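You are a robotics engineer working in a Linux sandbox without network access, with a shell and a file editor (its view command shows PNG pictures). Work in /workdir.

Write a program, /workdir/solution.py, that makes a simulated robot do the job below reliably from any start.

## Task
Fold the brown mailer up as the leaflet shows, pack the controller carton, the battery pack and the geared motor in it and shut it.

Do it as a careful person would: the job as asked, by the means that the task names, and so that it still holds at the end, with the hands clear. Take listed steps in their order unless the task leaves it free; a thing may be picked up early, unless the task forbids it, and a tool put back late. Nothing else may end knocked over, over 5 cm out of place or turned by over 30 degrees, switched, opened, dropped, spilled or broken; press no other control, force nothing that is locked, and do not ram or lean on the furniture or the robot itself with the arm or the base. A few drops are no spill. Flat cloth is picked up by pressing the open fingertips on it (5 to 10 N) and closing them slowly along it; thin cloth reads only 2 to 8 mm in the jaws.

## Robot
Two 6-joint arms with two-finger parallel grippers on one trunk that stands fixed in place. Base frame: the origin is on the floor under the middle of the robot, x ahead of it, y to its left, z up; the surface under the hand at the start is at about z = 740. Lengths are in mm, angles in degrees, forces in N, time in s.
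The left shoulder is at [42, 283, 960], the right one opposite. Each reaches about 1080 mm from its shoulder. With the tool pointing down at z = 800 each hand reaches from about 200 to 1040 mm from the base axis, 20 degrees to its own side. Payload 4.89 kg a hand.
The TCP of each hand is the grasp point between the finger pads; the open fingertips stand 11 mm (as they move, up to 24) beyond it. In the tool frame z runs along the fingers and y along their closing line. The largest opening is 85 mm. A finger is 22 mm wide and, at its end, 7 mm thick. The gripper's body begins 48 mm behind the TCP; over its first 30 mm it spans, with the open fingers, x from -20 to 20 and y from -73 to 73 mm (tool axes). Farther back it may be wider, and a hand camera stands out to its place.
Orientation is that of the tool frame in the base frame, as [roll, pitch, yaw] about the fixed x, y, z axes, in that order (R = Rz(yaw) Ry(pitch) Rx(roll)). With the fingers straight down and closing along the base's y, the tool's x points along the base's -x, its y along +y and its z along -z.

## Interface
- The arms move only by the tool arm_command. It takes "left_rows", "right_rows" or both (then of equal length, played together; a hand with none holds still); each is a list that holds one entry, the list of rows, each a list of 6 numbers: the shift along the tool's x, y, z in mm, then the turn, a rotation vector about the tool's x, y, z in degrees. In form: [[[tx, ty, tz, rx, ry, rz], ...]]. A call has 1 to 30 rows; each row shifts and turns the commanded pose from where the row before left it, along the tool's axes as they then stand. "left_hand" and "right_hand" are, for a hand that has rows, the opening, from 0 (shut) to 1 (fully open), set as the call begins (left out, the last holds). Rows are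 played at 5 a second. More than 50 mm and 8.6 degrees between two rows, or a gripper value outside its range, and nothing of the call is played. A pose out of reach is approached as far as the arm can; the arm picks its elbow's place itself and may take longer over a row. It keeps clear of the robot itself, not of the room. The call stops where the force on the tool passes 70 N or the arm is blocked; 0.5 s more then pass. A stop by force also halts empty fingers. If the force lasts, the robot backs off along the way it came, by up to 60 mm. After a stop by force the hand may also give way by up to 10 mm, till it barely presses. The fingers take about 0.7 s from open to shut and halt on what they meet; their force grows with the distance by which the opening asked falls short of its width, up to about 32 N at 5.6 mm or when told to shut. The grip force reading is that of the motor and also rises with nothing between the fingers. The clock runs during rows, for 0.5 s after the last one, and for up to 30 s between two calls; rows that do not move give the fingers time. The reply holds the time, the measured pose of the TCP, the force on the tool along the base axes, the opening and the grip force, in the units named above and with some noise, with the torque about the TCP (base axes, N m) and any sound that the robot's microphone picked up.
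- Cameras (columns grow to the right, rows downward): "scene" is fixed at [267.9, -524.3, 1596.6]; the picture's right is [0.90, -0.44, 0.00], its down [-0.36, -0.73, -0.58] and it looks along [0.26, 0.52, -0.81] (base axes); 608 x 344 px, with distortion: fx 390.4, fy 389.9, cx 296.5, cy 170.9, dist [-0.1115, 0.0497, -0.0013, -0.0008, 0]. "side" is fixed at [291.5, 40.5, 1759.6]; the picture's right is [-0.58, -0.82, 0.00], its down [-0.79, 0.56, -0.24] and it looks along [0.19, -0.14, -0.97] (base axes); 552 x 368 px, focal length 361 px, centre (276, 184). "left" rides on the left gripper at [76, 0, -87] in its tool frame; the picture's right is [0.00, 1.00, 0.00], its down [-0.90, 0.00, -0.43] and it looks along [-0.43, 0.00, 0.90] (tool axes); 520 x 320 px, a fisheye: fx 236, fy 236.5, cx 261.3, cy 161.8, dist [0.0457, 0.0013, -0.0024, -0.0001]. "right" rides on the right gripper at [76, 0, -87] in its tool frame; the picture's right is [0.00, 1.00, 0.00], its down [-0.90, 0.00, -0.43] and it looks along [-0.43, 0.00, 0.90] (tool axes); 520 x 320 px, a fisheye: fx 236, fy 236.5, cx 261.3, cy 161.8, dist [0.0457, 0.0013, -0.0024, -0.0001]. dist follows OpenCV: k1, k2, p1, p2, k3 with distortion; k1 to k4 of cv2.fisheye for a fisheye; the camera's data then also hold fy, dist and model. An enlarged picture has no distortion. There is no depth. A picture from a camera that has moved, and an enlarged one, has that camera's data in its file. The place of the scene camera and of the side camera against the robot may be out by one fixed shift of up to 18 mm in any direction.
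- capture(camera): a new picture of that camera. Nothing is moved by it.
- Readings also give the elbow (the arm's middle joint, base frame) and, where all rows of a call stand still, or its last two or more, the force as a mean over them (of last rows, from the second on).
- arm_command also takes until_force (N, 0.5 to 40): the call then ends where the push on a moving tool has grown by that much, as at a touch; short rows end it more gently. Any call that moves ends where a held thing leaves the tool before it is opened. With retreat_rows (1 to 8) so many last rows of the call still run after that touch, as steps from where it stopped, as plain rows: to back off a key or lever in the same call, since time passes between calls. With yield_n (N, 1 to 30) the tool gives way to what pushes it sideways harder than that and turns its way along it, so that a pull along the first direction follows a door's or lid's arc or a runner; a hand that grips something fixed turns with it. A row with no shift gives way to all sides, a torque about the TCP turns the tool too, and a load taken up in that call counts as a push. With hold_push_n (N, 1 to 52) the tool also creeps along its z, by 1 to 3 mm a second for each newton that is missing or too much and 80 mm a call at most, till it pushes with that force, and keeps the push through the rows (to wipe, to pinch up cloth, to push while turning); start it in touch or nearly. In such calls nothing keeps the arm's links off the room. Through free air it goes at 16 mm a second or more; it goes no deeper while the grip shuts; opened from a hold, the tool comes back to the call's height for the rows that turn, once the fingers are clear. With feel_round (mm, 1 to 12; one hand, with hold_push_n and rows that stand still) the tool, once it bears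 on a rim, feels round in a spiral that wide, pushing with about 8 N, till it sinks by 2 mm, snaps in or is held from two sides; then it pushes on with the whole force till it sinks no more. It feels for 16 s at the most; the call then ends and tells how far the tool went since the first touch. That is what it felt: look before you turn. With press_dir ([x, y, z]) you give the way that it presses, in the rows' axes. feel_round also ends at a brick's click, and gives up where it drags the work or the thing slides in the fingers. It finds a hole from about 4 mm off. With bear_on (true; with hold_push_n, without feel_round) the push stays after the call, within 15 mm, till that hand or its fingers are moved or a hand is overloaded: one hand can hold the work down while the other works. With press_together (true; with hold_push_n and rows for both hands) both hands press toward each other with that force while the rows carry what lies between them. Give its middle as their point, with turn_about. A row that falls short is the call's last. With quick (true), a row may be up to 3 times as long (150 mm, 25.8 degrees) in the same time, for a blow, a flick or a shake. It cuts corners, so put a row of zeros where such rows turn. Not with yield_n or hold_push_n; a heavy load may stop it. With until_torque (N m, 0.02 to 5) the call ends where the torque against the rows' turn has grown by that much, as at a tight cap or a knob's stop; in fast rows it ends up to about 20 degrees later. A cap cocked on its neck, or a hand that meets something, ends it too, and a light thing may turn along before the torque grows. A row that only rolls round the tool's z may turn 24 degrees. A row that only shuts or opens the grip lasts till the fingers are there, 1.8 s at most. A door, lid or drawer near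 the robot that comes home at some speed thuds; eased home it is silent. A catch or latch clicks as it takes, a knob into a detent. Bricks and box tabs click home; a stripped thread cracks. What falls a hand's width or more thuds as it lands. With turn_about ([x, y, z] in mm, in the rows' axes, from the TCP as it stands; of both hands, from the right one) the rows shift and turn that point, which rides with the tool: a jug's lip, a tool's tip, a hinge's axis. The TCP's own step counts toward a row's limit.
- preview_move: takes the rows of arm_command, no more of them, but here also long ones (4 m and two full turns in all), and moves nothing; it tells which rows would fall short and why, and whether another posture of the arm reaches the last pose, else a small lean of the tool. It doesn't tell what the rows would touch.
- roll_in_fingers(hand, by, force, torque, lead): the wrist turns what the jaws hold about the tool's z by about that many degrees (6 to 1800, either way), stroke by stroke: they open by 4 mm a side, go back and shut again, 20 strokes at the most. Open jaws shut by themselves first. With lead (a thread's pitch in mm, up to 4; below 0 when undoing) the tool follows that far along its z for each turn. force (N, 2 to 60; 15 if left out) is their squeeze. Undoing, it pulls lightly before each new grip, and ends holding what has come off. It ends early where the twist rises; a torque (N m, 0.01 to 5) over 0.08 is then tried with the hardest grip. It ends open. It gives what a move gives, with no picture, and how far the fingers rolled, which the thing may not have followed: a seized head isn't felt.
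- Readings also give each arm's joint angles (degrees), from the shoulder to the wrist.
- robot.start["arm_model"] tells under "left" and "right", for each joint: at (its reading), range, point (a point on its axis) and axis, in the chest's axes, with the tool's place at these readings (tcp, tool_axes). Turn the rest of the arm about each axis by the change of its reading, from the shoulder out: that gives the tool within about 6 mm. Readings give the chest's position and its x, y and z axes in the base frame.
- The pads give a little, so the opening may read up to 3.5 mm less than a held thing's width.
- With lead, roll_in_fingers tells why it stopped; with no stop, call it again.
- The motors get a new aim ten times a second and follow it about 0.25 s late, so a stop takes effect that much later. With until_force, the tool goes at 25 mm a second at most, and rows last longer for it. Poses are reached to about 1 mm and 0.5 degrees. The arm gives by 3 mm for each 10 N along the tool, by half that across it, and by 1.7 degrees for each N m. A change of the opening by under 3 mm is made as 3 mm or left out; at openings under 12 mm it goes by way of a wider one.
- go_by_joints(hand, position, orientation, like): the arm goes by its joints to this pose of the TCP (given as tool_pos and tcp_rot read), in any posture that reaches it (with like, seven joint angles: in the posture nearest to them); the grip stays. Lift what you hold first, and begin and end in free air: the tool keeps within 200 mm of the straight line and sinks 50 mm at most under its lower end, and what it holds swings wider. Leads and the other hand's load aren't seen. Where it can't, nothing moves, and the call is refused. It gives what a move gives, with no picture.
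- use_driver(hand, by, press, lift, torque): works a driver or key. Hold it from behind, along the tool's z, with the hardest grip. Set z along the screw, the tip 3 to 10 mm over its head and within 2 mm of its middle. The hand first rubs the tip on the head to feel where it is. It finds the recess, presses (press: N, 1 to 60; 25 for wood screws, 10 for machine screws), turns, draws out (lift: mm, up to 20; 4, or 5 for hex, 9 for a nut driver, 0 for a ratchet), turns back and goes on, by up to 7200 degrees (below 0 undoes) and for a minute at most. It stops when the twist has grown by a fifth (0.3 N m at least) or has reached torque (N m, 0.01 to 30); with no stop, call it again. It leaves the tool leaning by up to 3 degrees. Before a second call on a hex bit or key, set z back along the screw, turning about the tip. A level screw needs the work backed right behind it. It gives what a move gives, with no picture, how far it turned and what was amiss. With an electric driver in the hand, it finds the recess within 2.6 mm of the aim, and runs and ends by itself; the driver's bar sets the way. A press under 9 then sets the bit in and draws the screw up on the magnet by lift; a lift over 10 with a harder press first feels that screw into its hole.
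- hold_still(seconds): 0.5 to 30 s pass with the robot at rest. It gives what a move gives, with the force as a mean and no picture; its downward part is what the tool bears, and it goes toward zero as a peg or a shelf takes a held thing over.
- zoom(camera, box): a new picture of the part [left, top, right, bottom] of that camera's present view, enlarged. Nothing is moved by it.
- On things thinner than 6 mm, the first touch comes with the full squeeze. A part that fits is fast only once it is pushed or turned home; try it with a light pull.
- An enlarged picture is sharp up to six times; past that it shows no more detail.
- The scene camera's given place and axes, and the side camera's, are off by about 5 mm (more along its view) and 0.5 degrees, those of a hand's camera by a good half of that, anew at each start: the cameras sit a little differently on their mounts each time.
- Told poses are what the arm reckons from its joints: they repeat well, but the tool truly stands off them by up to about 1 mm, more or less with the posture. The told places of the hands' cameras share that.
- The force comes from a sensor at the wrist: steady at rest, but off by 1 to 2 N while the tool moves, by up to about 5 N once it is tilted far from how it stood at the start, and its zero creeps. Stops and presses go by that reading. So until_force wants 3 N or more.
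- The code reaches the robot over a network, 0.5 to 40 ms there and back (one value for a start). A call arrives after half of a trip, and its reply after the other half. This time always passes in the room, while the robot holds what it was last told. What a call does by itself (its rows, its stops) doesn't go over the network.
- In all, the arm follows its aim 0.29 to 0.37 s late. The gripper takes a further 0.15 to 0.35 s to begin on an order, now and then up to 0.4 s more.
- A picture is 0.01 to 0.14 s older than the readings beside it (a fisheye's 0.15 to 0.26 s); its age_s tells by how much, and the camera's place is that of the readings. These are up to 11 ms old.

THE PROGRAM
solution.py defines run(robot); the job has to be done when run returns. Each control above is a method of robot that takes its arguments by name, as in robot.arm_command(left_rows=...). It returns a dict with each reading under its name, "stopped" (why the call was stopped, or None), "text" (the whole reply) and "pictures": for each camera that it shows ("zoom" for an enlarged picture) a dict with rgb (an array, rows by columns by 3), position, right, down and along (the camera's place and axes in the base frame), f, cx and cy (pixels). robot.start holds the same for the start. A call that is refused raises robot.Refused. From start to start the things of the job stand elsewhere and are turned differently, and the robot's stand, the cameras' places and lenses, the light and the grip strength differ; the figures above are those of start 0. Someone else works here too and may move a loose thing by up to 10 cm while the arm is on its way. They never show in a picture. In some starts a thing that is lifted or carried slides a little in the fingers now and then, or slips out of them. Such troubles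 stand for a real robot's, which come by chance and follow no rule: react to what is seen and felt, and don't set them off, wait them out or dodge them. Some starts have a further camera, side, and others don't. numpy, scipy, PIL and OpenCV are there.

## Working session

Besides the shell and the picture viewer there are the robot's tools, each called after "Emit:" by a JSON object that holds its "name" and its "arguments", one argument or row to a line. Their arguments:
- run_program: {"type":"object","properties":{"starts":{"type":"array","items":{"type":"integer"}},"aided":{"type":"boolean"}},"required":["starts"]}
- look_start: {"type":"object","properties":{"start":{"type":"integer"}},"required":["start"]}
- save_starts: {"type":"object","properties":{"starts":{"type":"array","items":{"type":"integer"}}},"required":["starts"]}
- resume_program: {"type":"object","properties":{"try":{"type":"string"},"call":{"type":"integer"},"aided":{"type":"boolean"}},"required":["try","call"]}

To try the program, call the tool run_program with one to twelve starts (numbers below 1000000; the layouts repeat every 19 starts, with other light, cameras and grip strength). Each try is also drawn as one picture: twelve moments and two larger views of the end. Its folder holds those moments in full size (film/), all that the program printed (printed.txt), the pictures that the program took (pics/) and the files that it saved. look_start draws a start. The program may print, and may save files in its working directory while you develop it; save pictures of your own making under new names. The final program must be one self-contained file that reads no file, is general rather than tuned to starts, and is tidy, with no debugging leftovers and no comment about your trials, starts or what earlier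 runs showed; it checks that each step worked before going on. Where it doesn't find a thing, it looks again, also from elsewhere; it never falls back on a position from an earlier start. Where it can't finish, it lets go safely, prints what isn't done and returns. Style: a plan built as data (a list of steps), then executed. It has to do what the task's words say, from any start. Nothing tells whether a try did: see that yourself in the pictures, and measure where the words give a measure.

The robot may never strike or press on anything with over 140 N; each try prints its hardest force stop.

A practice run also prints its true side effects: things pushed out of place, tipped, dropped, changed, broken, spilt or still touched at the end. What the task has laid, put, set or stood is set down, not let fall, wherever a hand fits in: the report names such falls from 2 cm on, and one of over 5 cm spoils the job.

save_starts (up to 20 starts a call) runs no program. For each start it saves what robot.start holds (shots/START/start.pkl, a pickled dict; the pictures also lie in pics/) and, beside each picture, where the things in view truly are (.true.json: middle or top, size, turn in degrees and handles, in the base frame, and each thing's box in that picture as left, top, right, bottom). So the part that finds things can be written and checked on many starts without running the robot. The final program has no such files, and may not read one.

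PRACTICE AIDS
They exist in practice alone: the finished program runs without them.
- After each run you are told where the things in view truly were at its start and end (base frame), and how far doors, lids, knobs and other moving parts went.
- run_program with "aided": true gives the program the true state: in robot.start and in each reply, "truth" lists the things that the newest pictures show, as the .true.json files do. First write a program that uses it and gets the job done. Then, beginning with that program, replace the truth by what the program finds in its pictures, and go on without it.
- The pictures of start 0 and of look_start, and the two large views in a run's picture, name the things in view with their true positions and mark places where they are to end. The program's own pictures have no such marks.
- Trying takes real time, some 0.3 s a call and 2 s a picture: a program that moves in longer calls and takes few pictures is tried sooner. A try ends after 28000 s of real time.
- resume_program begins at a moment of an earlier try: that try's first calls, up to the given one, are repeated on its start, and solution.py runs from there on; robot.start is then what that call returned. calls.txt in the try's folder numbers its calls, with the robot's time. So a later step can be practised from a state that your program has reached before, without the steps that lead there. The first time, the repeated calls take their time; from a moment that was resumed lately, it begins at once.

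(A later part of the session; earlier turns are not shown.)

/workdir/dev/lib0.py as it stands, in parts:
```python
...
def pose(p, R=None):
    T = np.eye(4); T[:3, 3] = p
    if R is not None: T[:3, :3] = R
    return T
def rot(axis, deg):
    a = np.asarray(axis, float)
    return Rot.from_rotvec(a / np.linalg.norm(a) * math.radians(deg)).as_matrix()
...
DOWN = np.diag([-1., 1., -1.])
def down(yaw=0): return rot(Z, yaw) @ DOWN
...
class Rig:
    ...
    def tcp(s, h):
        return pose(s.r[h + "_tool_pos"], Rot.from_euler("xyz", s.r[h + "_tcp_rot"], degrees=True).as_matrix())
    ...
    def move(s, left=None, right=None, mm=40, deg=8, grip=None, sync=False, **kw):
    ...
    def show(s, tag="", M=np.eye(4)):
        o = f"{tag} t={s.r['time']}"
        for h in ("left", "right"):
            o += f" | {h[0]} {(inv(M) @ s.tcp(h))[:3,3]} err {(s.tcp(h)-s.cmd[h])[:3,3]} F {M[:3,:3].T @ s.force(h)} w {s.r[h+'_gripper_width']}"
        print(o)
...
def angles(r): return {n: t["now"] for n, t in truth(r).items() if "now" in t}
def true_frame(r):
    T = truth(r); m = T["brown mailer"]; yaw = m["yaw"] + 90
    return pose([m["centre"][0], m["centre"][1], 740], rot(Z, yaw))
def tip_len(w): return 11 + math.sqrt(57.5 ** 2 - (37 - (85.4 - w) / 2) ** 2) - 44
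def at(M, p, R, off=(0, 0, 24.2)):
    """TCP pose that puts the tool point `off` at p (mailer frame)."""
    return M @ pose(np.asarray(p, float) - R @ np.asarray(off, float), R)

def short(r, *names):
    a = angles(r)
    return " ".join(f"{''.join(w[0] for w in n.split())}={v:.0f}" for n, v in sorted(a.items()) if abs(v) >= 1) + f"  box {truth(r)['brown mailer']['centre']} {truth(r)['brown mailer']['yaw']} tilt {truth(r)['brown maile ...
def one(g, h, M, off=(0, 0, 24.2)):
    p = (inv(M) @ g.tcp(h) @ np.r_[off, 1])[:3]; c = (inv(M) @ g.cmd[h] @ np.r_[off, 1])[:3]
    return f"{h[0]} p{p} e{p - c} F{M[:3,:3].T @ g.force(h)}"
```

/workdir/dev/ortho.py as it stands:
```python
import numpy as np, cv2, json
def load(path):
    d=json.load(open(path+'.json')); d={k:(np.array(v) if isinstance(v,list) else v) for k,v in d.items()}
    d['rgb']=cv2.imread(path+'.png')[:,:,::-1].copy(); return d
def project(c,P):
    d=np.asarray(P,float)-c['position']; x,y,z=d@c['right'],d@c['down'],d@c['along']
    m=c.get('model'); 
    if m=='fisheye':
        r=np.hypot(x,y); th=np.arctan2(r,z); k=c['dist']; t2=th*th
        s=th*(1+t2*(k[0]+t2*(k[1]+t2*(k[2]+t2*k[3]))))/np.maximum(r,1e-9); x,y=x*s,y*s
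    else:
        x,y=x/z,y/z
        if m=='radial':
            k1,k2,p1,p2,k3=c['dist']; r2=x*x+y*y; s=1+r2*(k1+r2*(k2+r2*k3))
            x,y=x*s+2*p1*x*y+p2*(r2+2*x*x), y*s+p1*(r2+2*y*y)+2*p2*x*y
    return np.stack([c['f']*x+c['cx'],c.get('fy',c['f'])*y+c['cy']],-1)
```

Emit:
{"name": "run_program", "arguments": {
  "starts": [15],
  "aided": true
}}

```text
start 15: the program ran to its end; ended at 13 s after 9 calls; force stops 0; side effects: kit mailer is still touched; picture: runs/008_start15/film.png
truly, at the start (base frame, mm): brown mailer middle [401.0, -99.0, 741.0], turned -88.0 degrees; controller carton middle [532.0, -337.0, 749.0], turned 23.0 degrees; brown mailer inside top [405.0, -98.0, 743.0], turned -88.0 degrees; battery pack middle [644.0, 274.0, 749.0], turned 14.0 degrees; geared motor middle [453.0, 297.0, 749.0], turned 12.0 degrees; brown mailer right lid wing middle [587.0, -198.0, 741.0], turned to 0.0 degrees (shut 90.0, open 0.0); leaflet middle [833.0, -112.0, 873.0], turned -94.0 degrees; brown mailer right back ear middle [496.0, -211.0, 741.0], turned to 0.0 degrees (shut 90.0, open 0.0); brown mailer tuck flap middle [669.0, -89.0, 741.0], turned to -0.0 degrees (shut 90.0, open 0.0); brown mailer lid middle [583.0, -92.0, 741.0], turned to -0.0 degrees (shut 90.0, open 0.0); brown mailer right inner wall middle [409.0, -296.0, 741.0], turned to 0.0 degrees (shut 90.0, open 0.0); brown mailer right wall top middle [408.0, -260.0, 741.0], turned to 0.0 degrees (shut 90.0, open 0.0); brown mailer right outer wall middle [406.0, -224.0, 741.0], turned to -0.0 degrees (shut 90.0, open 0.0); brown mailer back wall middle [493.0, -95.0, 741.0], turned to -0.0 degrees (shut 90.0, open 0.0); brown mailer left lid wing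 middle [579.0, 14.0, 741.0], turned to 0.0 degrees (shut 90.0, open 0.0); brown mailer left back ear middle [487.0, 21.0, 741.0], turned to 0.0 degrees (shut 90.0, open 0.0)
truly, at the end (base frame, mm): brown mailer middle [402.0, -99.0, 741.0], turned -88.0 degrees; controller carton middle [532.0, -337.0, 749.0], turned 23.0 degrees; brown mailer inside top [406.0, -99.0, 743.0], turned -88.0 degrees; battery pack middle [644.0, 274.0, 749.0], turned 14.0 degrees; geared motor middle [453.0, 297.0, 749.0], turned 12.0 degrees; brown mailer front wall middle [311.0, -102.0, 742.0], turned to -0.0 degrees (shut 90.0, open 0.0); brown mailer back wall middle [494.0, -95.0, 741.0], turned to 0.0 degrees (shut 90.0, open 0.0); brown mailer left outer wall middle [398.0, 27.0, 742.0], turned to 0.2 degrees (shut 90.0, open 0.0); brown mailer left back ear middle [488.0, 21.0, 742.0], turned to 0.0 degrees (shut 90.0, open 0.0); brown mailer left front ear middle [308.0, 14.0, 742.0], turned to 0.0 degrees (shut 90.0, open 0.0); brown mailer left wall top middle [396.0, 63.0, 742.0], turned to -0.0 degrees (shut 90.0, open 0.0); brown mailer right front ear middle [317.0, -218.0, 742.0], turned to 0.0 degrees (shut 90.0, open 0.0); brown mailer lid middle [584.0, -92.0, 742.0], turned to -0.0 degrees (shut 90.0, open 0.0); brown mailer right back ear middle [497.0, -211.0, 742.0], turned to 0.0 degrees (shut 90.0, open 0.0); brown mailer left lid wing middle [580.0, 14.0, 741.0], turned to 0.0 degrees (shut 90.0, open 0.0); brown mailer left inner wall middle [395.0, 98.0, 742.0], turned to -0.0 degrees (shut 90.0, open 0.0)
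truly, parts that move: brown mailer right lid wing turns from 90 (shut) to 0 (open) degrees: 0 at the start, 0 to 0 on the way, 0 at the end; brown mailer right back ear turns from 90 (shut) to 0 (open) degrees: 0 at the start, 0 to 0 on the way, 0 at the end; brown mailer tuck flap turns from 90 (shut) to 0 (open) degrees: -0 at the start, -0 to -0 on the way, -0 at the end; brown mailer lid turns from 90 (shut) to 0 (open) degrees: -0 at the start, -0 to -0 on the way, -0 at the end; brown mailer right inner wall turns from 90 (shut) to 0 (open) degrees: 0 at the start, 0 to 0 on the way, 0 at the end; brown mailer right wall top turns from 90 (shut) to 0 (open) degrees: 0 at the start, 0 to 0 on the way, 0 at the end; brown mailer right outer wall turns from 90 (shut) to 0 (open) degrees: -0 at the start, -0 to -0 on the way, -0 at the end; brown mailer back wall turns from 90 (shut) to 0 (open) degrees: -0 at the start, -0 to -0 on the way, 0 at the end
hold r p[-128.8   22.5    0.3] e[-0.3 -0.2  0.8] F[ 0.1 -0.1  0.1]   
press r p[-124.    22.1   -0.2] e[-3.  -0.6  0.3] F[-6.5  0.3  1.8]   
roll r p[-121.5   22.5    3.3] e[-0.4 -0.4  0.6] F[-0.7 -0.5 -0.1]   
yaw r p[-121.4   27.2    4.8] e[-0.4  0.   0.5] F[-1.6 -0.  -1.2]   
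20 r p[-117.7   27.1   19.1] e[-0.3 -0.   0.4] F[-1.1 -1.3 -0.5]   
40 r p[-107.7   27.3   37.6] e[-0.8  0.1  0.7] F[-1.  -0.6 -0.9]
```

```bash
cd /workdir/dev; cat > e5.py <<'EOF'
def run(robot):
    g = Rig(robot); M = true_frame(robot.start)
    RH = rot(X, -40) @ down(90); RP = down(0); E = (-11, 0, 24.2)
    hp = np.array([40, 30, 3.]); y = 25
    def say(t): print(t, one(g, "right", M, E), short(g.r).split("box")[0])
    g.move(left=at(M, hp + [0, 0, 60], RH, E), right=at(M, [-130, y, 60], RP, E), grip=0)
    g.move(left=at(M, hp + [0, 0, 5], RH, E), right=at(M, [-130, y, 5], RP, E), mm=20)
    g.move(left=at(M, hp + [0, 0, -12], RH, E), right=at(M, [-127, y, -1], RP, E), mm=4)
    arc = lambda a, r: at(M, [-59 - r * math.cos(math.radians(a)), y, -1 + r * math.sin(math.radians(a))], RP, E)
    for r, seq in ((60, (8, 22, 40, 58)), (58, (15, 35, 58))):
        g.move(right=at(M, [-59 - r, y, -1], RP, E), mm=3); say("press")
        g.move(right=[arc(a, r) for a in seq]); say(seq)
        g.move(right=[at(M, [-130, y, 50], RP, E), at(M, [-130, y, 5], RP, E)], mm=30); say("off")
        if angles(g.r)["front wall"] > 8: break
        g.move(right=at(M, [-128, y, -1], RP, E), mm=3)
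    else:
        g.move(left=at(M, hp + [0, 0, -4], RH, E), right=at(M, [-128, y, 30], RP, E))
        g.move(left=at(M, hp + [-42, 0, -4], RH, E), right=at(M, [-178, y, 30], RP, E), mm=8); say("drag"); print(short(g.r))
        robot.capture(camera="right")
        hp = hp + [-42, 0, 0]
        g.move(left=at(M, hp + [0, 0, -12], RH, E), right=at(M, [-178, y, -15], RP, E), mm=10, until_force=40)
        M = true_frame(g.r)
        g.move(right=at(M, [-59 - 62, y, -15], RP, E), mm=3); say("press")
        arc = lambda a, r: at(M, [-59 - r * math.cos(math.radians(a)), y, -15 + r * math.sin(math.radians(a))], RP, E)
        g.move(right=[arc(a, 62) for a in (5, 10, 20, 30, 40)]); say("lift")
        g.move(right=at(M, [-130, y, 5], RP, E)); say("off")
    a = math.radians(angles(g.r)["front wall"])
    g.move(right=[at(M, [-59 - 63 * math.cos(a), y, 2], RP, E), at(M, [-59 - 62 * math.cos(.6), y, 20], RP, E), at(M, [-85, y, 33], RP, E)], mm=8); say("up")
    for x in (-125, -59, -110, -45, -95, -30, -85, -15, -75):
        g.move(right=at(M, [x, y, 30], RP, E), mm=12); say(x)
    robot.capture(camera="right"); robot.capture(camera="left")
    g.r = robot.hold_still(seconds=5); say("wait")
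EOF
cat lib0.py e5.py > ../solution.py
```

```text
(no output)
```

Emit:
{"name": "run_program", "arguments": {
  "starts": [15],
  "aided": true
}}

```text
start 15: the program ran to its end; ended at 34 s after 19 calls; force stops 0; side effects: kit mailer is still touched; picture: runs/009_start15/film.png
truly, at the start (base frame, mm): brown mailer middle [401.0, -99.0, 741.0], turned -88.0 degrees; controller carton middle [532.0, -337.0, 749.0], turned 23.0 degrees; brown mailer inside top [405.0, -98.0, 743.0], turned -88.0 degrees; battery pack middle [644.0, 274.0, 749.0], turned 14.0 degrees; geared motor middle [453.0, 297.0, 749.0], turned 12.0 degrees; brown mailer right lid wing middle [587.0, -198.0, 741.0], turned to 0.0 degrees (shut 90.0, open 0.0); leaflet middle [833.0, -112.0, 873.0], turned -94.0 degrees; brown mailer right back ear middle [496.0, -211.0, 741.0], turned to 0.0 degrees (shut 90.0, open 0.0); brown mailer tuck flap middle [669.0, -89.0, 741.0], turned to -0.0 degrees (shut 90.0, open 0.0); brown mailer lid middle [583.0, -92.0, 741.0], turned to -0.0 degrees (shut 90.0, open 0.0); brown mailer right inner wall middle [409.0, -296.0, 741.0], turned to 0.0 degrees (shut 90.0, open 0.0); brown mailer right wall top middle [408.0, -260.0, 741.0], turned to 0.0 degrees (shut 90.0, open 0.0); brown mailer right outer wall middle [406.0, -224.0, 741.0], turned to -0.0 degrees (shut 90.0, open 0.0); brown mailer back wall middle [493.0, -95.0, 741.0], turned to -0.0 degrees (shut 90.0, open 0.0); brown mailer left lid wing middle [579.0, 14.0, 741.0], turned to 0.0 degrees (shut 90.0, open 0.0); brown mailer left back ear middle [487.0, 21.0, 741.0], turned to 0.0 degrees (shut 90.0, open 0.0)
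truly, at the end (base frame, mm): brown mailer middle [413.0, -99.0, 741.0], turned -88.0 degrees; controller carton middle [532.0, -337.0, 749.0], turned 23.0 degrees; brown mailer inside top [417.0, -99.0, 743.0], turned -88.0 degrees; battery pack middle [644.0, 274.0, 749.0], turned 14.0 degrees; geared motor middle [453.0, 297.0, 749.0], turned 12.0 degrees; brown mailer front wall middle [342.0, -101.0, 771.0], turned to 68.5 degrees (shut 90.0, open 0.0); brown mailer back wall middle [505.0, -95.0, 742.0], turned to 0.0 degrees (shut 90.0, open 0.0); brown mailer left outer wall middle [409.0, 27.0, 742.0], turned to 0.1 degrees (shut 90.0, open 0.0); brown mailer left front ear middle [338.0, 15.0, 770.0], turned to -1.1 degrees (shut 90.0, open 0.0); brown mailer left back ear middle [499.0, 21.0, 742.0], turned to 0.5 degrees (shut 90.0, open 0.0); brown mailer left wall top middle [407.0, 63.0, 742.0], turned to -0.1 degrees (shut 90.0, open 0.0); brown mailer right front ear middle [346.0, -217.0, 770.0], turned to -1.1 degrees (shut 90.0, open 0.0); brown mailer lid middle [595.0, -92.0, 742.0], turned to -0.0 degrees (shut 90.0, open 0.0); brown mailer left inner wall middle [406.0, 98.0, 742.0], turned to -0.1 degrees (shut 90.0, open 0.0); brown mailer left lid wing middle [591.0, 14.0, 742.0], turned to 0.1 degrees (shut 90.0, open 0.0); brown mailer right back ear middle [507.0, -212.0, 742.0], turned to 0.3 degrees (shut 90.0, open 0.0)
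truly, parts that move: brown mailer right lid wing turns from 90 (shut) to 0 (open) degrees: 0 at the start, 0 to 0 on the way, 0 at the end; brown mailer right back ear turns from 90 (shut) to 0 (open) degrees: 0 at the start, 0 to 0.3 on the way, 0.3 at the end; brown mailer tuck flap turns from 90 (shut) to 0 (open) degrees: -0 at the start, -0 to -0 on the way, -0 at the end; brown mailer lid turns from 90 (shut) to 0 (open) degrees: -0 at the start, -0.1 to -0 on the way, -0 at the end; brown mailer right inner wall turns from 90 (shut) to 0 (open) degrees: 0 at the start, 0 to 0 on the way, 0 at the end; brown mailer right wall top turns from 90 (shut) to 0 (open) degrees: 0 at the start, 0 to 0 on the way, 0 at the end; brown mailer right outer wall turns from 90 (shut) to 0 (open) degrees: -0 at the start, -0 to 0.2 on the way, 0.2 at the end; brown mailer back wall turns from 90 (shut) to 0 (open) degrees: -0 at the start, -0 to 0.1 on the way, 0 at the end
press r p[-122.5   24.5   -0.2] e[-3.5 -0.5  0.8] F[-10.4   1.2   4.5]   
(8, 22, 40, 58) r p[-94.3  24.   52.9] e[-3.5 -1.   3. ] F[-10.7  -2.5   9.6] fw=53  
off r p[-129.2   24.8    5.8] e[ 0.8 -0.2  0.8] F[ 0.1  0.5 -0.4] fw=22  
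up r p[-86.   25.   34.3] e[-1.  -0.   1.3] F[-4.8 -0.1  1.4] fw=63  
-125 r p[-124.7   24.6   30.2] e[ 0.3 -0.4  0.2] F[ 0.6 -0.1 -0.7] fw=29  
-59 r p[-59.4  24.7  30.9] e[-0.4 -0.3  0.9] F[-3.5  0.5  1.9] fw=80  
-110 r p[-109.6   24.2   30.6] e[ 0.4 -0.8  0.6] F[0.5 0.2 0.1] fw=38  
-45 r p[-46.8  24.6  30. ] e[-1.8 -0.4 -0. ] F[-5.6 -1.   1.5] fw=92  
-95 r p[-94.7  24.9  29.9] e[ 0.3 -0.1 -0.1] F[ 0.9  0.5 -0.3] fw=44  
-30 r p[-31.8  24.1  29.5] e[-1.8 -0.9 -0.5] F[-5.3  1.2  0.2] fw=120  
-85 r p[-84.9  24.4  30.5] e[ 0.1 -0.6  0.5] F[ 0.8  0.7 -0.1] fw=59  
-15 r p[-18.5  24.9  29.9] e[-3.5 -0.1 -0.1] F[-9.  -1.3  2.5] fw=137 lfe=-4 rfe=-4  
-75 r p[-74.8  24.9  29.7] e[ 0.2 -0.1 -0.3] F[ 0.8  0.1 -0.3] fw=68 lfe=-1 rfe=-1  
wait r p[-74.7  24.9  29.7] e[ 0.3 -0.1 -0.3] F[ 1.   0.2 -0.4] fw=68 lfe=-1 rfe=-1
```

```bash
cd /workdir/dev; cat > e6.py <<'EOF'
def run(robot):
    g = Rig(robot); M = true_frame(robot.start)
    RH = rot(X, -15) @ down(90); RP = down(0); E = (-11, 0, 24.2)
    y = 25
    def say(t): print(t, one(g, "right", M, E), short(g.r))
    T = g.tcp("left").copy(); T[2, 3] += 50
    H = lambda z: at(M, [0, 190, z], RH, (-11, 0, tip_len(70)))
    g.move(left=[T, H(70), H(8)], grip=70)
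    g.move(left=H(-8), mm=5); print(one(g, "left", M))
    arc = lambda a, r=48: at(M, [-59 - r * math.cos(math.radians(a)) - 1.4 * math.sin(math.radians(a)), y, 1.4 + r * math.sin(math.radians(a)) - 1.4 * math.cos(math.radians(a))], RP, E)
    for top in (150, 165, 178):
        g.move(right=[at(M, [-100, y, 40], RP, E)] + [arc(a) for a in np.linspace(90, top, 8)], mm=15); say(top)
        g.move(right=[arc(a) for a in np.linspace(top, 95, 6)] + [at(M, [-100, y, 40], RP, E)], mm=15); say("off")
    robot.capture(camera="left")
    g.move(right=[arc(a) for a in np.linspace(90, 165, 8)], mm=15); g.r = robot.hold_still(seconds=8); say("held")
    g.move(right=[arc(a) for a in np.linspace(165, 95, 6)] + [at(M, [-100, y, 40], RP, E)], mm=15); say("off")
    F = (11, 0, 24.2)
    back = lambda a, r=45: at(M, [-59 - r * math.cos(math.radians(a)) + 1.4 * math.sin(math.radians(a)), y, 1.4 + r * math.sin(math.radians(a)) + 1.4 * math.cos(math.radians(a))], RP, F)
    g.move(right=[at(M, [-100, y, 80], RP, E), at(M, [-40, y, 80], RP, F), at(M, [-40, y, 45], RP, F)])
    for low in (60, 30, 5):
        g.move(right=[back(a) for a in np.linspace(90, low, 6)], mm=15); say(low)
        g.move(right=[back(a) for a in np.linspace(low, 90, 4)] + [at(M, [-40, y, 45], RP, F)], mm=15); say("off")
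EOF
cat lib0.py e6.py > ../solution.py; tail -3 ../runs/009*/calls.txt
```

```text
17 28.4 s capture
18 28.4 s capture
19 34.0 s hold_still
```

Emit:
{"name": "resume_program", "arguments": {
  "try": "runs/009_start15",
  "call": 19,
  "aided": true
}}

```text
start 15: the program ran to its end; ended at 83 s after 19 calls; force stops 1, the hardest at 71 N; side effects: kit mailer left inner is still touched; picture: runs/010_start15/film.png
truly, at the start (base frame, mm): brown mailer middle [401.0, -99.0, 741.0], turned -88.0 degrees; controller carton middle [532.0, -337.0, 749.0], turned 23.0 degrees; brown mailer inside top [405.0, -98.0, 743.0], turned -88.0 degrees; battery pack middle [644.0, 274.0, 749.0], turned 14.0 degrees; geared motor middle [453.0, 297.0, 749.0], turned 12.0 degrees; brown mailer right lid wing middle [587.0, -198.0, 741.0], turned to 0.0 degrees (shut 90.0, open 0.0); leaflet middle [833.0, -112.0, 873.0], turned -94.0 degrees; brown mailer right back ear middle [496.0, -211.0, 741.0], turned to 0.0 degrees (shut 90.0, open 0.0); brown mailer tuck flap middle [669.0, -89.0, 741.0], turned to -0.0 degrees (shut 90.0, open 0.0); brown mailer lid middle [583.0, -92.0, 741.0], turned to -0.0 degrees (shut 90.0, open 0.0); brown mailer right inner wall middle [409.0, -296.0, 741.0], turned to 0.0 degrees (shut 90.0, open 0.0); brown mailer right wall top middle [408.0, -260.0, 741.0], turned to 0.0 degrees (shut 90.0, open 0.0); brown mailer right outer wall middle [406.0, -224.0, 741.0], turned to -0.0 degrees (shut 90.0, open 0.0); brown mailer back wall middle [493.0, -95.0, 741.0], turned to -0.0 degrees (shut 90.0, open 0.0); brown mailer left lid wing middle [579.0, 14.0, 741.0], turned to 0.0 degrees (shut 90.0, open 0.0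); brown mailer left back ear middle [487.0, 21.0, 741.0], turned to 0.0 degrees (shut 90.0, open 0.0)
truly, at the end (base frame, mm): brown mailer middle [414.0, -99.0, 742.0], turned -88.0 degrees; controller carton middle [532.0, -337.0, 749.0], turned 23.0 degrees; brown mailer inside top [418.0, -99.0, 743.0], turned -88.0 degrees; battery pack middle [644.0, 274.0, 749.0], turned 14.0 degrees; geared motor middle [453.0, 297.0, 749.0], turned 12.0 degrees; brown mailer left inner wall middle [407.0, 98.0, 741.0], turned to 0.4 degrees (shut 90.0, open 0.0); brown mailer left wall top middle [409.0, 63.0, 741.0], turned to -0.3 degrees (shut 90.0, open 0.0); brown mailer left outer wall middle [410.0, 27.0, 742.0], turned to -0.0 degrees (shut 90.0, open 0.0); brown mailer front wall middle [327.0, -102.0, 758.0], turned to 30.8 degrees (shut 90.0, open 0.0); brown mailer left front ear middle [324.0, 14.0, 756.0], turned to -2.7 degrees (shut 90.0, open 0.0); brown mailer left back ear middle [500.0, 20.0, 742.0], turned to 0.5 degrees (shut 90.0, open 0.0); brown mailer back wall middle [505.0, -96.0, 742.0], turned to -0.0 degrees (shut 90.0, open 0.0); brown mailer right front ear middle [331.0, -218.0, 756.0], turned to -2.7 degrees (shut 90.0, open 0.0); brown mailer right outer wall middle [418.0, -225.0, 742.0], turned to 0.1 degrees (shut 90.0, open 0.0); brown mailer right back ear middle [508.0, -212.0, 742.0], turned to 0.5 degrees (shut 90.0, open 0.0); brown mailer left lid wing middle [592.0, 13.0, 742.0], turned to 0.3 degrees (shut 90.0, open 0.0)
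truly, parts that move: brown mailer right lid wing turns from 90 (shut) to 0 (open) degrees: 0 at the start, 0 to 0 on the way, 0 at the end; brown mailer right back ear turns from 90 (shut) to 0 (open) degrees: 0 at the start, 0 to 0.5 on the way, 0.5 at the end; brown mailer tuck flap turns from 90 (shut) to 0 (open) degrees: -0 at the start, -0 to -0 on the way, -0 at the end; brown mailer lid turns from 90 (shut) to 0 (open) degrees: -0 at the start, -0.1 to -0 on the way, -0 at the end; brown mailer right inner wall turns from 90 (shut) to 0 (open) degrees: 0 at the start, 0 to 0 on the way, 0 at the end; brown mailer right wall top turns from 90 (shut) to 0 (open) degrees: 0 at the start, -0.2 to 0.1 on the way, -0 at the end; brown mailer right outer wall turns from 90 (shut) to 0 (open) degrees: -0 at the start, -0 to 0.4 on the way, 0.1 at the end; brown mailer back wall turns from 90 (shut) to 0 (open) degrees: -0 at the start, -0.4 to 0.1 on the way, -0 at the end
l p[ -1.3 175.9  -5.2] e[-1.3 -1.4  7.5] F[-2.9  2.1 45.7]
150 r p[-21.8  24.8  32.4] e[-3.7 -0.2  5.7] F[-11.4  -0.8  15.1] fw=141 lfe=-6 liw=1 lwt=-1 rfe=-6  box [414.0, -99.0, 741.0] -88.0 tilt 0
off r p[-100.9   24.6   40.3] e[-0.9 -0.4  0.3] F[ 0.8 -0.   0.1] fw=74 liw=1 lwt=-1  box [414.0, -99.0, 742.0] -88.0 tilt 0
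165 r p[-17.   25.   29.2] e[-4.  0. 14.] F[-16.4  -3.5  36. ] fw=145 lfe=-11 liw=1 lwt=-1 rfe=-11  box [417.0, -98.0, 741.0] -87.0 tilt 0
off r p[-101.4   24.8   40.5] e[-1.4 -0.2  0.5] F[ 0.7 -0.1  0. ] fw=79 lfe=-5 liw=1 lwt=-1 rfe=-5  box [417.0, -98.0, 742.0] -87.0 tilt 0
   stopped: stopped in row 11 (right hand): the force on the tool passed its limit at 71 N (the readin
178 r p[-14.7  25.3  27.4] e[0. 0. 0.] F[-4.  -1.1 11.8] fw=146 lfe=-20 rfe=-20  box [421.0, -98.0, 741.0] -86.0 tilt 0
off r p[-101.6   24.7   35.9] e[-1.6 -0.3 -4.1] F[1.3 0.3 0. ] fw=83 lfe=-8 rfe=-8  box [421.0, -98.0, 742.0] -86.0 tilt 0
held r p[-11.6  25.5  17.3] e[1.4 0.5 2.1] F[ 2.   1.  13.1] fw=158 lfe=-62 rfe=-62  box [426.0, -97.0, 741.0] -85.0 tilt 0
off r p[-101.5   24.8   36.6] e[-1.5 -0.2 -3.4] F[ 1.   0.1 -0.1] fw=93 lfe=-30 rfe=-30  box [426.0, -97.0, 742.0] -85.0 tilt 0
60 r p[-59.1  25.2  37.7] e[-0.8  0.2 -3.4] F[3.6 1.1 0.8] fw=47 lfe=-11 liw=2 low=-3 lwt=2 rfe=-17  box [419.0, -98.0, 747.0] -87.0 tilt 1
off r p[-19.7  24.9  41.7] e[-1.7 -0.1 -3.3] F[-0.1  0.1 -0.5] fw=74 lfe=-22 rfe=-20  box [419.0, -98.0, 742.0] -87.0 tilt 0
30 r p[-76.6  24.7  21.6] e[-1.3 -0.3 -3.5] F[2.  0.3 1.2] fw=25 lfe=-2 rfe=-2  box [414.0, -99.0, 742.0] -88.0 tilt 0
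off r p[-19.4  24.6  40.9] e[-1.4 -0.4 -4.1] F[-0.1  0.2 -0.3] fw=56 lfe=-7 rfe=-7  box [414.0, -99.0, 742.0] -88.0 tilt 0
5 r p[-82.9  24.5   3.2] e[-1.2 -0.5 -3.5] F[0.7 0.5 1.9]   box [414.0, -99.0, 742.0] -88.0 tilt 0
off r p[-20.   24.9  41.8] e[-2.  -0.1 -3.2] F[-0.2  0.1 -0.2] fw=31 lfe=-3 rfe=-3  box [414.0, -99.0, 742.0] -88.0 tilt 0
```

```bash
cd /workdir/dev; cat > e6.py <<'EOF'
def run(robot):
    g = Rig(robot); M = true_frame(robot.start)
    RP = down(0); E = (-11, 0, 24.2)
    y = 25
    def say(t): print(t, g.r["time"], one(g, "right", M, E), g.r["right_ft_torque"], angles(g.r)["front wall"], angles(g.r)["left front ear"])
    arc = lambda a, r=55: at(M, [-59 - r * math.cos(math.radians(a)) - 1.4 * math.sin(math.radians(a)), y, 1.4 + r * math.sin(math.radians(a)) - 1.4 * math.cos(math.radians(a))], RP, E)
    def cyc(top, hold):
        g.move(right=[at(M, [-95, y, 50], RP, E)] + [arc(a) for a in np.linspace(90, top, 3)], mm=25); say(top)
        if hold: g.r = robot.hold_still(seconds=hold); say("held")
        g.move(right=[arc(a) for a in np.linspace(top, 95, 2)] + [at(M, [-95, y, 50], RP, E)], mm=25); say("off")
    cyc(130, 0); cyc(130, 0); cyc(130, 0); cyc(130, 5); cyc(130, 15); cyc(130, 0)
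    g.r = robot.hold_still(seconds=10); say("wait")
EOF
cat lib0.py e6.py > ../solution.py
```

```text
(no output)
```

Emit:
{"name": "resume_program", "arguments": {
  "try": "runs/009_start15",
  "call": 19,
  "aided": true
}}

```text
start 15: the program ran to its end; ended at 85 s after 15 calls; force stops 0; side effects: kit mailer is still touched; picture: runs/011_start15/film.png
truly, at the start (base frame, mm): brown mailer middle [401.0, -99.0, 741.0], turned -88.0 degrees; controller carton middle [532.0, -337.0, 749.0], turned 23.0 degrees; brown mailer inside top [405.0, -98.0, 743.0], turned -88.0 degrees; battery pack middle [644.0, 274.0, 749.0], turned 14.0 degrees; geared motor middle [453.0, 297.0, 749.0], turned 12.0 degrees; brown mailer right lid wing middle [587.0, -198.0, 741.0], turned to 0.0 degrees (shut 90.0, open 0.0); leaflet middle [833.0, -112.0, 873.0], turned -94.0 degrees; brown mailer right back ear middle [496.0, -211.0, 741.0], turned to 0.0 degrees (shut 90.0, open 0.0); brown mailer tuck flap middle [669.0, -89.0, 741.0], turned to -0.0 degrees (shut 90.0, open 0.0); brown mailer lid middle [583.0, -92.0, 741.0], turned to -0.0 degrees (shut 90.0, open 0.0); brown mailer right inner wall middle [409.0, -296.0, 741.0], turned to 0.0 degrees (shut 90.0, open 0.0); brown mailer right wall top middle [408.0, -260.0, 741.0], turned to 0.0 degrees (shut 90.0, open 0.0); brown mailer right outer wall middle [406.0, -224.0, 741.0], turned to -0.0 degrees (shut 90.0, open 0.0); brown mailer back wall middle [493.0, -95.0, 741.0], turned to -0.0 degrees (shut 90.0, open 0.0); brown mailer left lid wing middle [579.0, 14.0, 741.0], turned to 0.0 degrees (shut 90.0, open 0.0); brown mailer left back ear middle [487.0, 21.0, 741.0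], turned to 0.0 degrees (shut 90.0, open 0.0)
truly, at the end (base frame, mm): brown mailer middle [413.0, -99.0, 741.0], turned -88.0 degrees; controller carton middle [532.0, -337.0, 749.0], turned 23.0 degrees; brown mailer inside top [417.0, -99.0, 743.0], turned -88.0 degrees; battery pack middle [644.0, 274.0, 749.0], turned 14.0 degrees; geared motor middle [453.0, 297.0, 749.0], turned 12.0 degrees; brown mailer front wall middle [345.0, -102.0, 772.0], turned to 73.6 degrees (shut 90.0, open 0.0); brown mailer back wall middle [504.0, -96.0, 742.0], turned to 0.0 degrees (shut 90.0, open 0.0); brown mailer left outer wall middle [408.0, 27.0, 742.0], turned to 0.1 degrees (shut 90.0, open 0.0); brown mailer left back ear middle [499.0, 20.0, 742.0], turned to 0.5 degrees (shut 90.0, open 0.0); brown mailer left front ear middle [340.0, 15.0, 771.0], turned to -1.0 degrees (shut 90.0, open 0.0); brown mailer left wall top middle [407.0, 63.0, 742.0], turned to -0.1 degrees (shut 90.0, open 0.0); brown mailer right front ear middle [349.0, -218.0, 771.0], turned to -1.0 degrees (shut 90.0, open 0.0); brown mailer lid middle [594.0, -92.0, 742.0], turned to -0.0 degrees (shut 90.0, open 0.0); brown mailer left inner wall middle [406.0, 98.0, 742.0], turned to -0.1 degrees (shut 90.0, open 0.0); brown mailer left lid wing middle [591.0, 14.0, 742.0], turned to 0.1 degrees (shut 90.0, open 0.0); brown mailer right back ear middle [507.0, -212.0, 742.0], turned to 0.3 degrees (shut 90.0, open 0.0)
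truly, parts that move: brown mailer right lid wing turns from 90 (shut) to 0 (open) degrees: 0 at the start, 0 to 0 on the way, 0 at the end; brown mailer right back ear turns from 90 (shut) to 0 (open) degrees: 0 at the start, 0 to 0.3 on the way, 0.3 at the end; brown mailer tuck flap turns from 90 (shut) to 0 (open) degrees: -0 at the start, -0 to -0 on the way, -0 at the end; brown mailer lid turns from 90 (shut) to 0 (open) degrees: -0 at the start, -0 to -0 on the way, -0 at the end; brown mailer right inner wall turns from 90 (shut) to 0 (open) degrees: 0 at the start, 0 to 0 on the way, 0 at the end; brown mailer right wall top turns from 90 (shut) to 0 (open) degrees: 0 at the start, 0 to 0 on the way, 0 at the end; brown mailer right outer wall turns from 90 (shut) to 0 (open) degrees: -0 at the start, -0 to -0 on the way, -0 at the end; brown mailer back wall turns from 90 (shut) to 0 (open) degrees: -0 at the start, -0 to -0 on the way, 0 at the end
130 35.6 r p[-26.2  25.1  45.1] e[-1.5  0.1  0.7] F[-2.1  0.3 -0.3] [-0.02, 0.1, 0.0] 128.3 -1.1
off 37.2 r p[-95.3  25.   50.3] e[-0.3 -0.   0.3] F[ 0.9  0.1 -0.7] [0.0, 0.14, 0.01] 69.5 -1.1
130 38.9 r p[-25.8  25.2  44.8] e[-1.1  0.2  0.4] F[-2.7  0.7  0. ] [-0.01, 0.02, 0.0] 128.8 -1.0
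off 40.5 r p[-95.7  24.7  50.6] e[-0.7 -0.3  0.6] F[ 0.   0.2 -0.1] [-0.02, 0.0, -0.01] 70.3 -1.0
130 42.2 r p[-26.   25.1  44.7] e[-1.3  0.1  0.3] F[-3.1 -0.1  1.2] [0.0, -0.01, 0.0] 128.6 -1.0
off 43.8 r p[-95.2  25.4  50.3] e[-0.2  0.4  0.3] F[ 0.6 -0.8 -0.1] [0.11, 0.08, 0.0] 70.9 -1.0
130 45.5 r p[-25.5  24.7  44.7] e[-0.7 -0.3  0.3] F[-2.6 -0.4  0.6] [-0.03, 0.02, -0.01] 129.3 -1.0
held 51.0 r p[-25.4  24.9  44.9] e[-0.7 -0.1  0.5] F[-2.  -0.2  0.4] [-0.04, 0.05, 0.0] 129.2 -1.0
off 52.6 r p[-94.6  25.3  50.4] e[0.4 0.3 0.4] F[ 0.5 -0.  -0.1] [-0.01, 0.08, 0.01] 73.2 -1.0
130 54.3 r p[-25.6  25.1  44.5] e[-0.9  0.1  0. ] F[-2.4  0.8  0.7] [-0.01, 0.07, 0.0] 129.2 -1.0
held 69.8 r p[-25.6  24.9  44.7] e[-0.9 -0.1  0.2] F[-1.9  0.3  0.8] [-0.04, 0.07, 0.0] 129.1 -1.0
off 71.5 r p[-94.8  25.2  50.1] e[0.2 0.2 0.1] F[ 0.6  0.5 -0.3] [-0.06, 0.07, 0.0] 73.5 -1.0
130 73.1 r p[-25.4  25.   44.2] e[-0.7  0.  -0.3] F[-2.1 -0.2  0.6] [-0.02, 0.09, -0.01] 129.7 -1.0
off 74.8 r p[-95.   25.2  50.1] e[-0.   0.2  0.1] F[ 0.9 -0.  -0.4] [-0.01, 0.12, 0.0] 73.6 -1.0
wait 85.3 r p[-94.9  25.2  50. ] e[ 0.1  0.2 -0. ] F[ 1.   0.3 -0.1] [-0.04, 0.16, 0.01] 73.6 -1.0
```

```bash
cd /tmp; python3 -c "
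import mujoco; print(mujoco.__version__)"; for gl in osmesa egl; do MUJOCO_GL=$gl timeout 60 python3 -c "
import mujoco
m=mujoco.MjModel.from_xml_string('<mujoco><worldbody><geom size=\"1\"/></worldbody></mujoco>'); r=mujoco.Renderer(m); print('ok')" 2>&1 | tail -1; done
```

```text
3.10.0
AttributeError: 'NoneType' object has no attribute 'glGetError'
AttributeError: 'NoneType' object has no attribute 'eglQueryString'
```

```bash
cd /workdir/dev; cat > e7.py <<'EOF'
def run(robot):
    g = Rig(robot)
    def campose(p, along, dn):
        along = np.array(along, float); dn = np.array(dn, float)
        Rc = np.c_[np.cross(dn, along), dn, along]
        Ct = np.c_[[0, 1, 0], [-0.9025, 0, -0.4307], [-0.4307, 0, 0.9025]]
        R = Rc @ Ct.T
        return pose(np.array(p) - R @ [76, 0, -87], R)
    T = campose([450, -170, 980], [0, 1, 0], [0, 0, 1])
    g.move(left=pose([450, 150, 900], down()), right=pose([450, -150, 1000], down(90)), grip={"left": 0, "right": 85})
    g.move(right=T); g.show()
    robot.zoom(camera="right", box=[160, 60, 360, 260])
    g.move(left=pose([450, 150, 900], down(-90))); g.show()
    robot.zoom(camera="right", box=[160, 60, 360, 260])
    g.move(left=pose([450, 150, 900], down(-90)), grip={"left": 60}); g.r = robot.hold_still(seconds=0.6); g.show()
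    robot.zoom(camera="right", box=[160, 60, 360, 260])
    g.move(left=pose([330, 150, 950], rot(Y, 25.5) @ DOWN), grip={"left": 85})
    robot.capture(camera="left")
    g.move(left=pose([430, 150, 850], rot(Y, 60) @ DOWN), grip={"left": 85})
    robot.capture(camera="left")
EOF
cat lib0.py e7.py > ../solution.py
```

```text
(no output)
```

Emit:
{"name": "run_program", "arguments": {
  "starts": [16]
}}

```text
start 16: the program ran to its end; ended at 16 s after 12 calls; force stops 0; side effects: none; picture: runs/012_start16/film.png
truly, at the start (base frame, mm): brown mailer middle [326.0, 4.0, 741.0], turned -79.0 degrees; controller carton middle [531.0, -316.0, 749.0], turned 46.0 degrees; brown mailer inside top [330.0, 5.0, 743.0], turned -79.0 degrees; battery pack middle [575.0, 194.0, 749.0], turned -70.0 degrees; geared motor middle [594.0, 318.0, 749.0], turned 18.0 degrees; brown mailer right lid wing middle [525.0, -66.0, 741.0], turned to 0.0 degrees (shut 90.0, open 0.0); brown mailer right back ear middle [437.0, -93.0, 741.0], turned to 0.0 degrees (shut 90.0, open 0.0); leaflet middle [785.0, -73.0, 873.0], turned -93.0 degrees; brown mailer lid middle [504.0, 38.0, 741.0], turned to -0.0 degrees (shut 90.0, open 0.0); brown mailer tuck flap middle [589.0, 55.0, 741.0], turned to -0.0 degrees (shut 90.0, open 0.0); brown mailer right wall top middle [357.0, -155.0, 741.0], turned to 0.0 degrees (shut 90.0, open 0.0); brown mailer right inner wall middle [363.0, -189.0, 741.0], turned to 0.0 degrees (shut 90.0, open 0.0); brown mailer back wall middle [416.0, 21.0, 741.0], turned to -0.0 degrees (shut 90.0, open 0.0); brown mailer right outer wall middle [350.0, -120.0, 741.0], turned to -0.0 degrees (shut 90.0, open 0.0); brown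 mailer left lid wing middle [485.0, 143.0, 741.0], turned to 0.0 degrees (shut 90.0, open 0.0); brown mailer right front ear middle [260.0, -127.0, 741.0], turned to -0.0 degrees (shut 90.0, open 0.0)
truly, at the end (base frame, mm): brown mailer middle [326.0, 4.0, 741.0], turned -79.0 degrees; controller carton middle [531.0, -316.0, 749.0], turned 46.0 degrees; brown mailer inside top [330.0, 5.0, 743.0], turned -79.0 degrees; battery pack middle [575.0, 194.0, 749.0], turned -70.0 degrees; geared motor middle [594.0, 318.0, 749.0], turned 18.0 degrees; brown mailer left back ear middle [393.0, 135.0, 741.0], turned to 0.0 degrees (shut 90.0, open 0.0); brown mailer left lid wing middle [485.0, 143.0, 741.0], turned to 0.0 degrees (shut 90.0, open 0.0); brown mailer back wall middle [416.0, 21.0, 741.0], turned to -0.0 degrees (shut 90.0, open 0.0); brown mailer left outer wall middle [302.0, 128.0, 741.0], turned to -0.0 degrees (shut 90.0, open 0.0); brown mailer lid middle [504.0, 38.0, 741.0], turned to -0.0 degrees (shut 90.0, open 0.0); brown mailer left wall top middle [295.0, 163.0, 741.0], turned to 0.0 degrees (shut 90.0, open 0.0); brown mailer left inner wall middle [289.0, 198.0, 741.0], turned to 0.0 degrees (shut 90.0, open 0.0); brown mailer tuck flap middle [589.0, 55.0, 741.0], turned to -0.0 degrees (shut 90.0, open 0.0); brown mailer left front ear middle [216.0, 101.0, 741.0], turned to -0.0 degrees (shut 90.0, open 0.0); brown mailer right lid wing middle [525.0, -66.0, 741.0], turned to 0.0 degrees (shut 90.0, open 0.0); brown mailer right back ear middle [437.0, -93.0, 741.0], turned to 0.0 degrees (shut 90.0, open 0.0)
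truly, parts that move: brown mailer right lid wing turns from 90 (shut) to 0 (open) degrees: 0 at the start, 0 to 0 on the way, 0 at the end; brown mailer right back ear turns from 90 (shut) to 0 (open) degrees: 0 at the start, 0 to 0 on the way, 0 at the end; brown mailer lid turns from 90 (shut) to 0 (open) degrees: -0 at the start, -0 to -0 on the way, -0 at the end; brown mailer tuck flap turns from 90 (shut) to 0 (open) degrees: -0 at the start, -0 to -0 on the way, -0 at the end; brown mailer right wall top turns from 90 (shut) to 0 (open) degrees: 0 at the start, 0 to 0 on the way, 0 at the end; brown mailer right inner wall turns from 90 (shut) to 0 (open) degrees: 0 at the start, 0 to 0 on the way, 0 at the end; brown mailer back wall turns from 90 (shut) to 0 (open) degrees: -0 at the start, -0 to -0 on the way, -0 at the end; brown mailer right outer wall turns from 90 (shut) to 0 (open) degrees: -0 at the start, -0 to -0 on the way, -0 at the end
 t=5.5 | l [449.9 150.6 899.3] err [-0.1  0.6 -0.7] F [0.3 0.2 0.3] w 0.0 | r [ 450.4  -59.  1011.1] err [ 0.4 -0.3 -0. ] F [-3.8  2.1 -0.1] w 85.2
 t=8.6 | l [449.9 150.1 899.4] err [-0.1  0.1 -0.6] F [0.2 0.1 0.2] w 0.0 | r [ 450.4  -59.  1011. ] err [ 0.4 -0.3 -0.1] F [-3.8  2.1  0.1] w 85.2
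 t=11.4 | l [449.9 150.1 899.4] err [-0.1  0.1 -0.6] F [ 0.2 -0.2  0.2] w 60.8 | r [ 450.4  -59.  1011. ] err [ 0.4 -0.3 -0.1] F [-3.7  2.3 -0.1] w 85.2
```

```bash
cd /workdir; python3 -c "
import sys,glob; sys.path.insert(0,'dev')
from ortho import *
d=sorted(glob.glob('runs/*'))[-1]
fs=sorted(glob.glob(d+'/pics/*zoom.png')); out=[]
S=2.2
for f in fs:
    c=load(f[:-4])
    XX,ZZ=np.meshgrid(np.arange(-115,100,1/S),np.arange(190,-40,-1/S))
    uv=(project(c,np.stack([450+XX,150+0*XX,900+ZZ],-1))-0.5).astype(np.float32)
    im=cv2.remap(c['rgb'],uv[...,0],uv[...,1],cv2.INTER_CUBIC); im=(255*(im/255.)**0.55).astype(np.uint8)
    for x in range(-100,101,20):
        cv2.putText(im,str(x),(int((x+115)*S)-10,10),0,0.35,(255,255,0),1)
        for z in range(-20,181,20): cv2.drawMarker(im,(int((x+115)*S),int((190-z)*S)),(255,0,0),0,5,1); cv2.putText(im,str(z),(0,int((190-z)*S)+4),0,0.35,(255,255,0),1)
    out.append(im)
top=np.hstack(out)
b=np.hstack([load(f[:-4])['rgb'] for f in sorted(glob.glob(d+'/pics/0*left.png'))[1:]])
b=cv2.resize(b,(top.shape[1],int(b.shape[0]*top.shape[1]/b.shape[1])))
cv2.imwrite('pics/sheet.png',np.vstack([top,b])[:,:,::-1])
"
```

```text
(no output)
```

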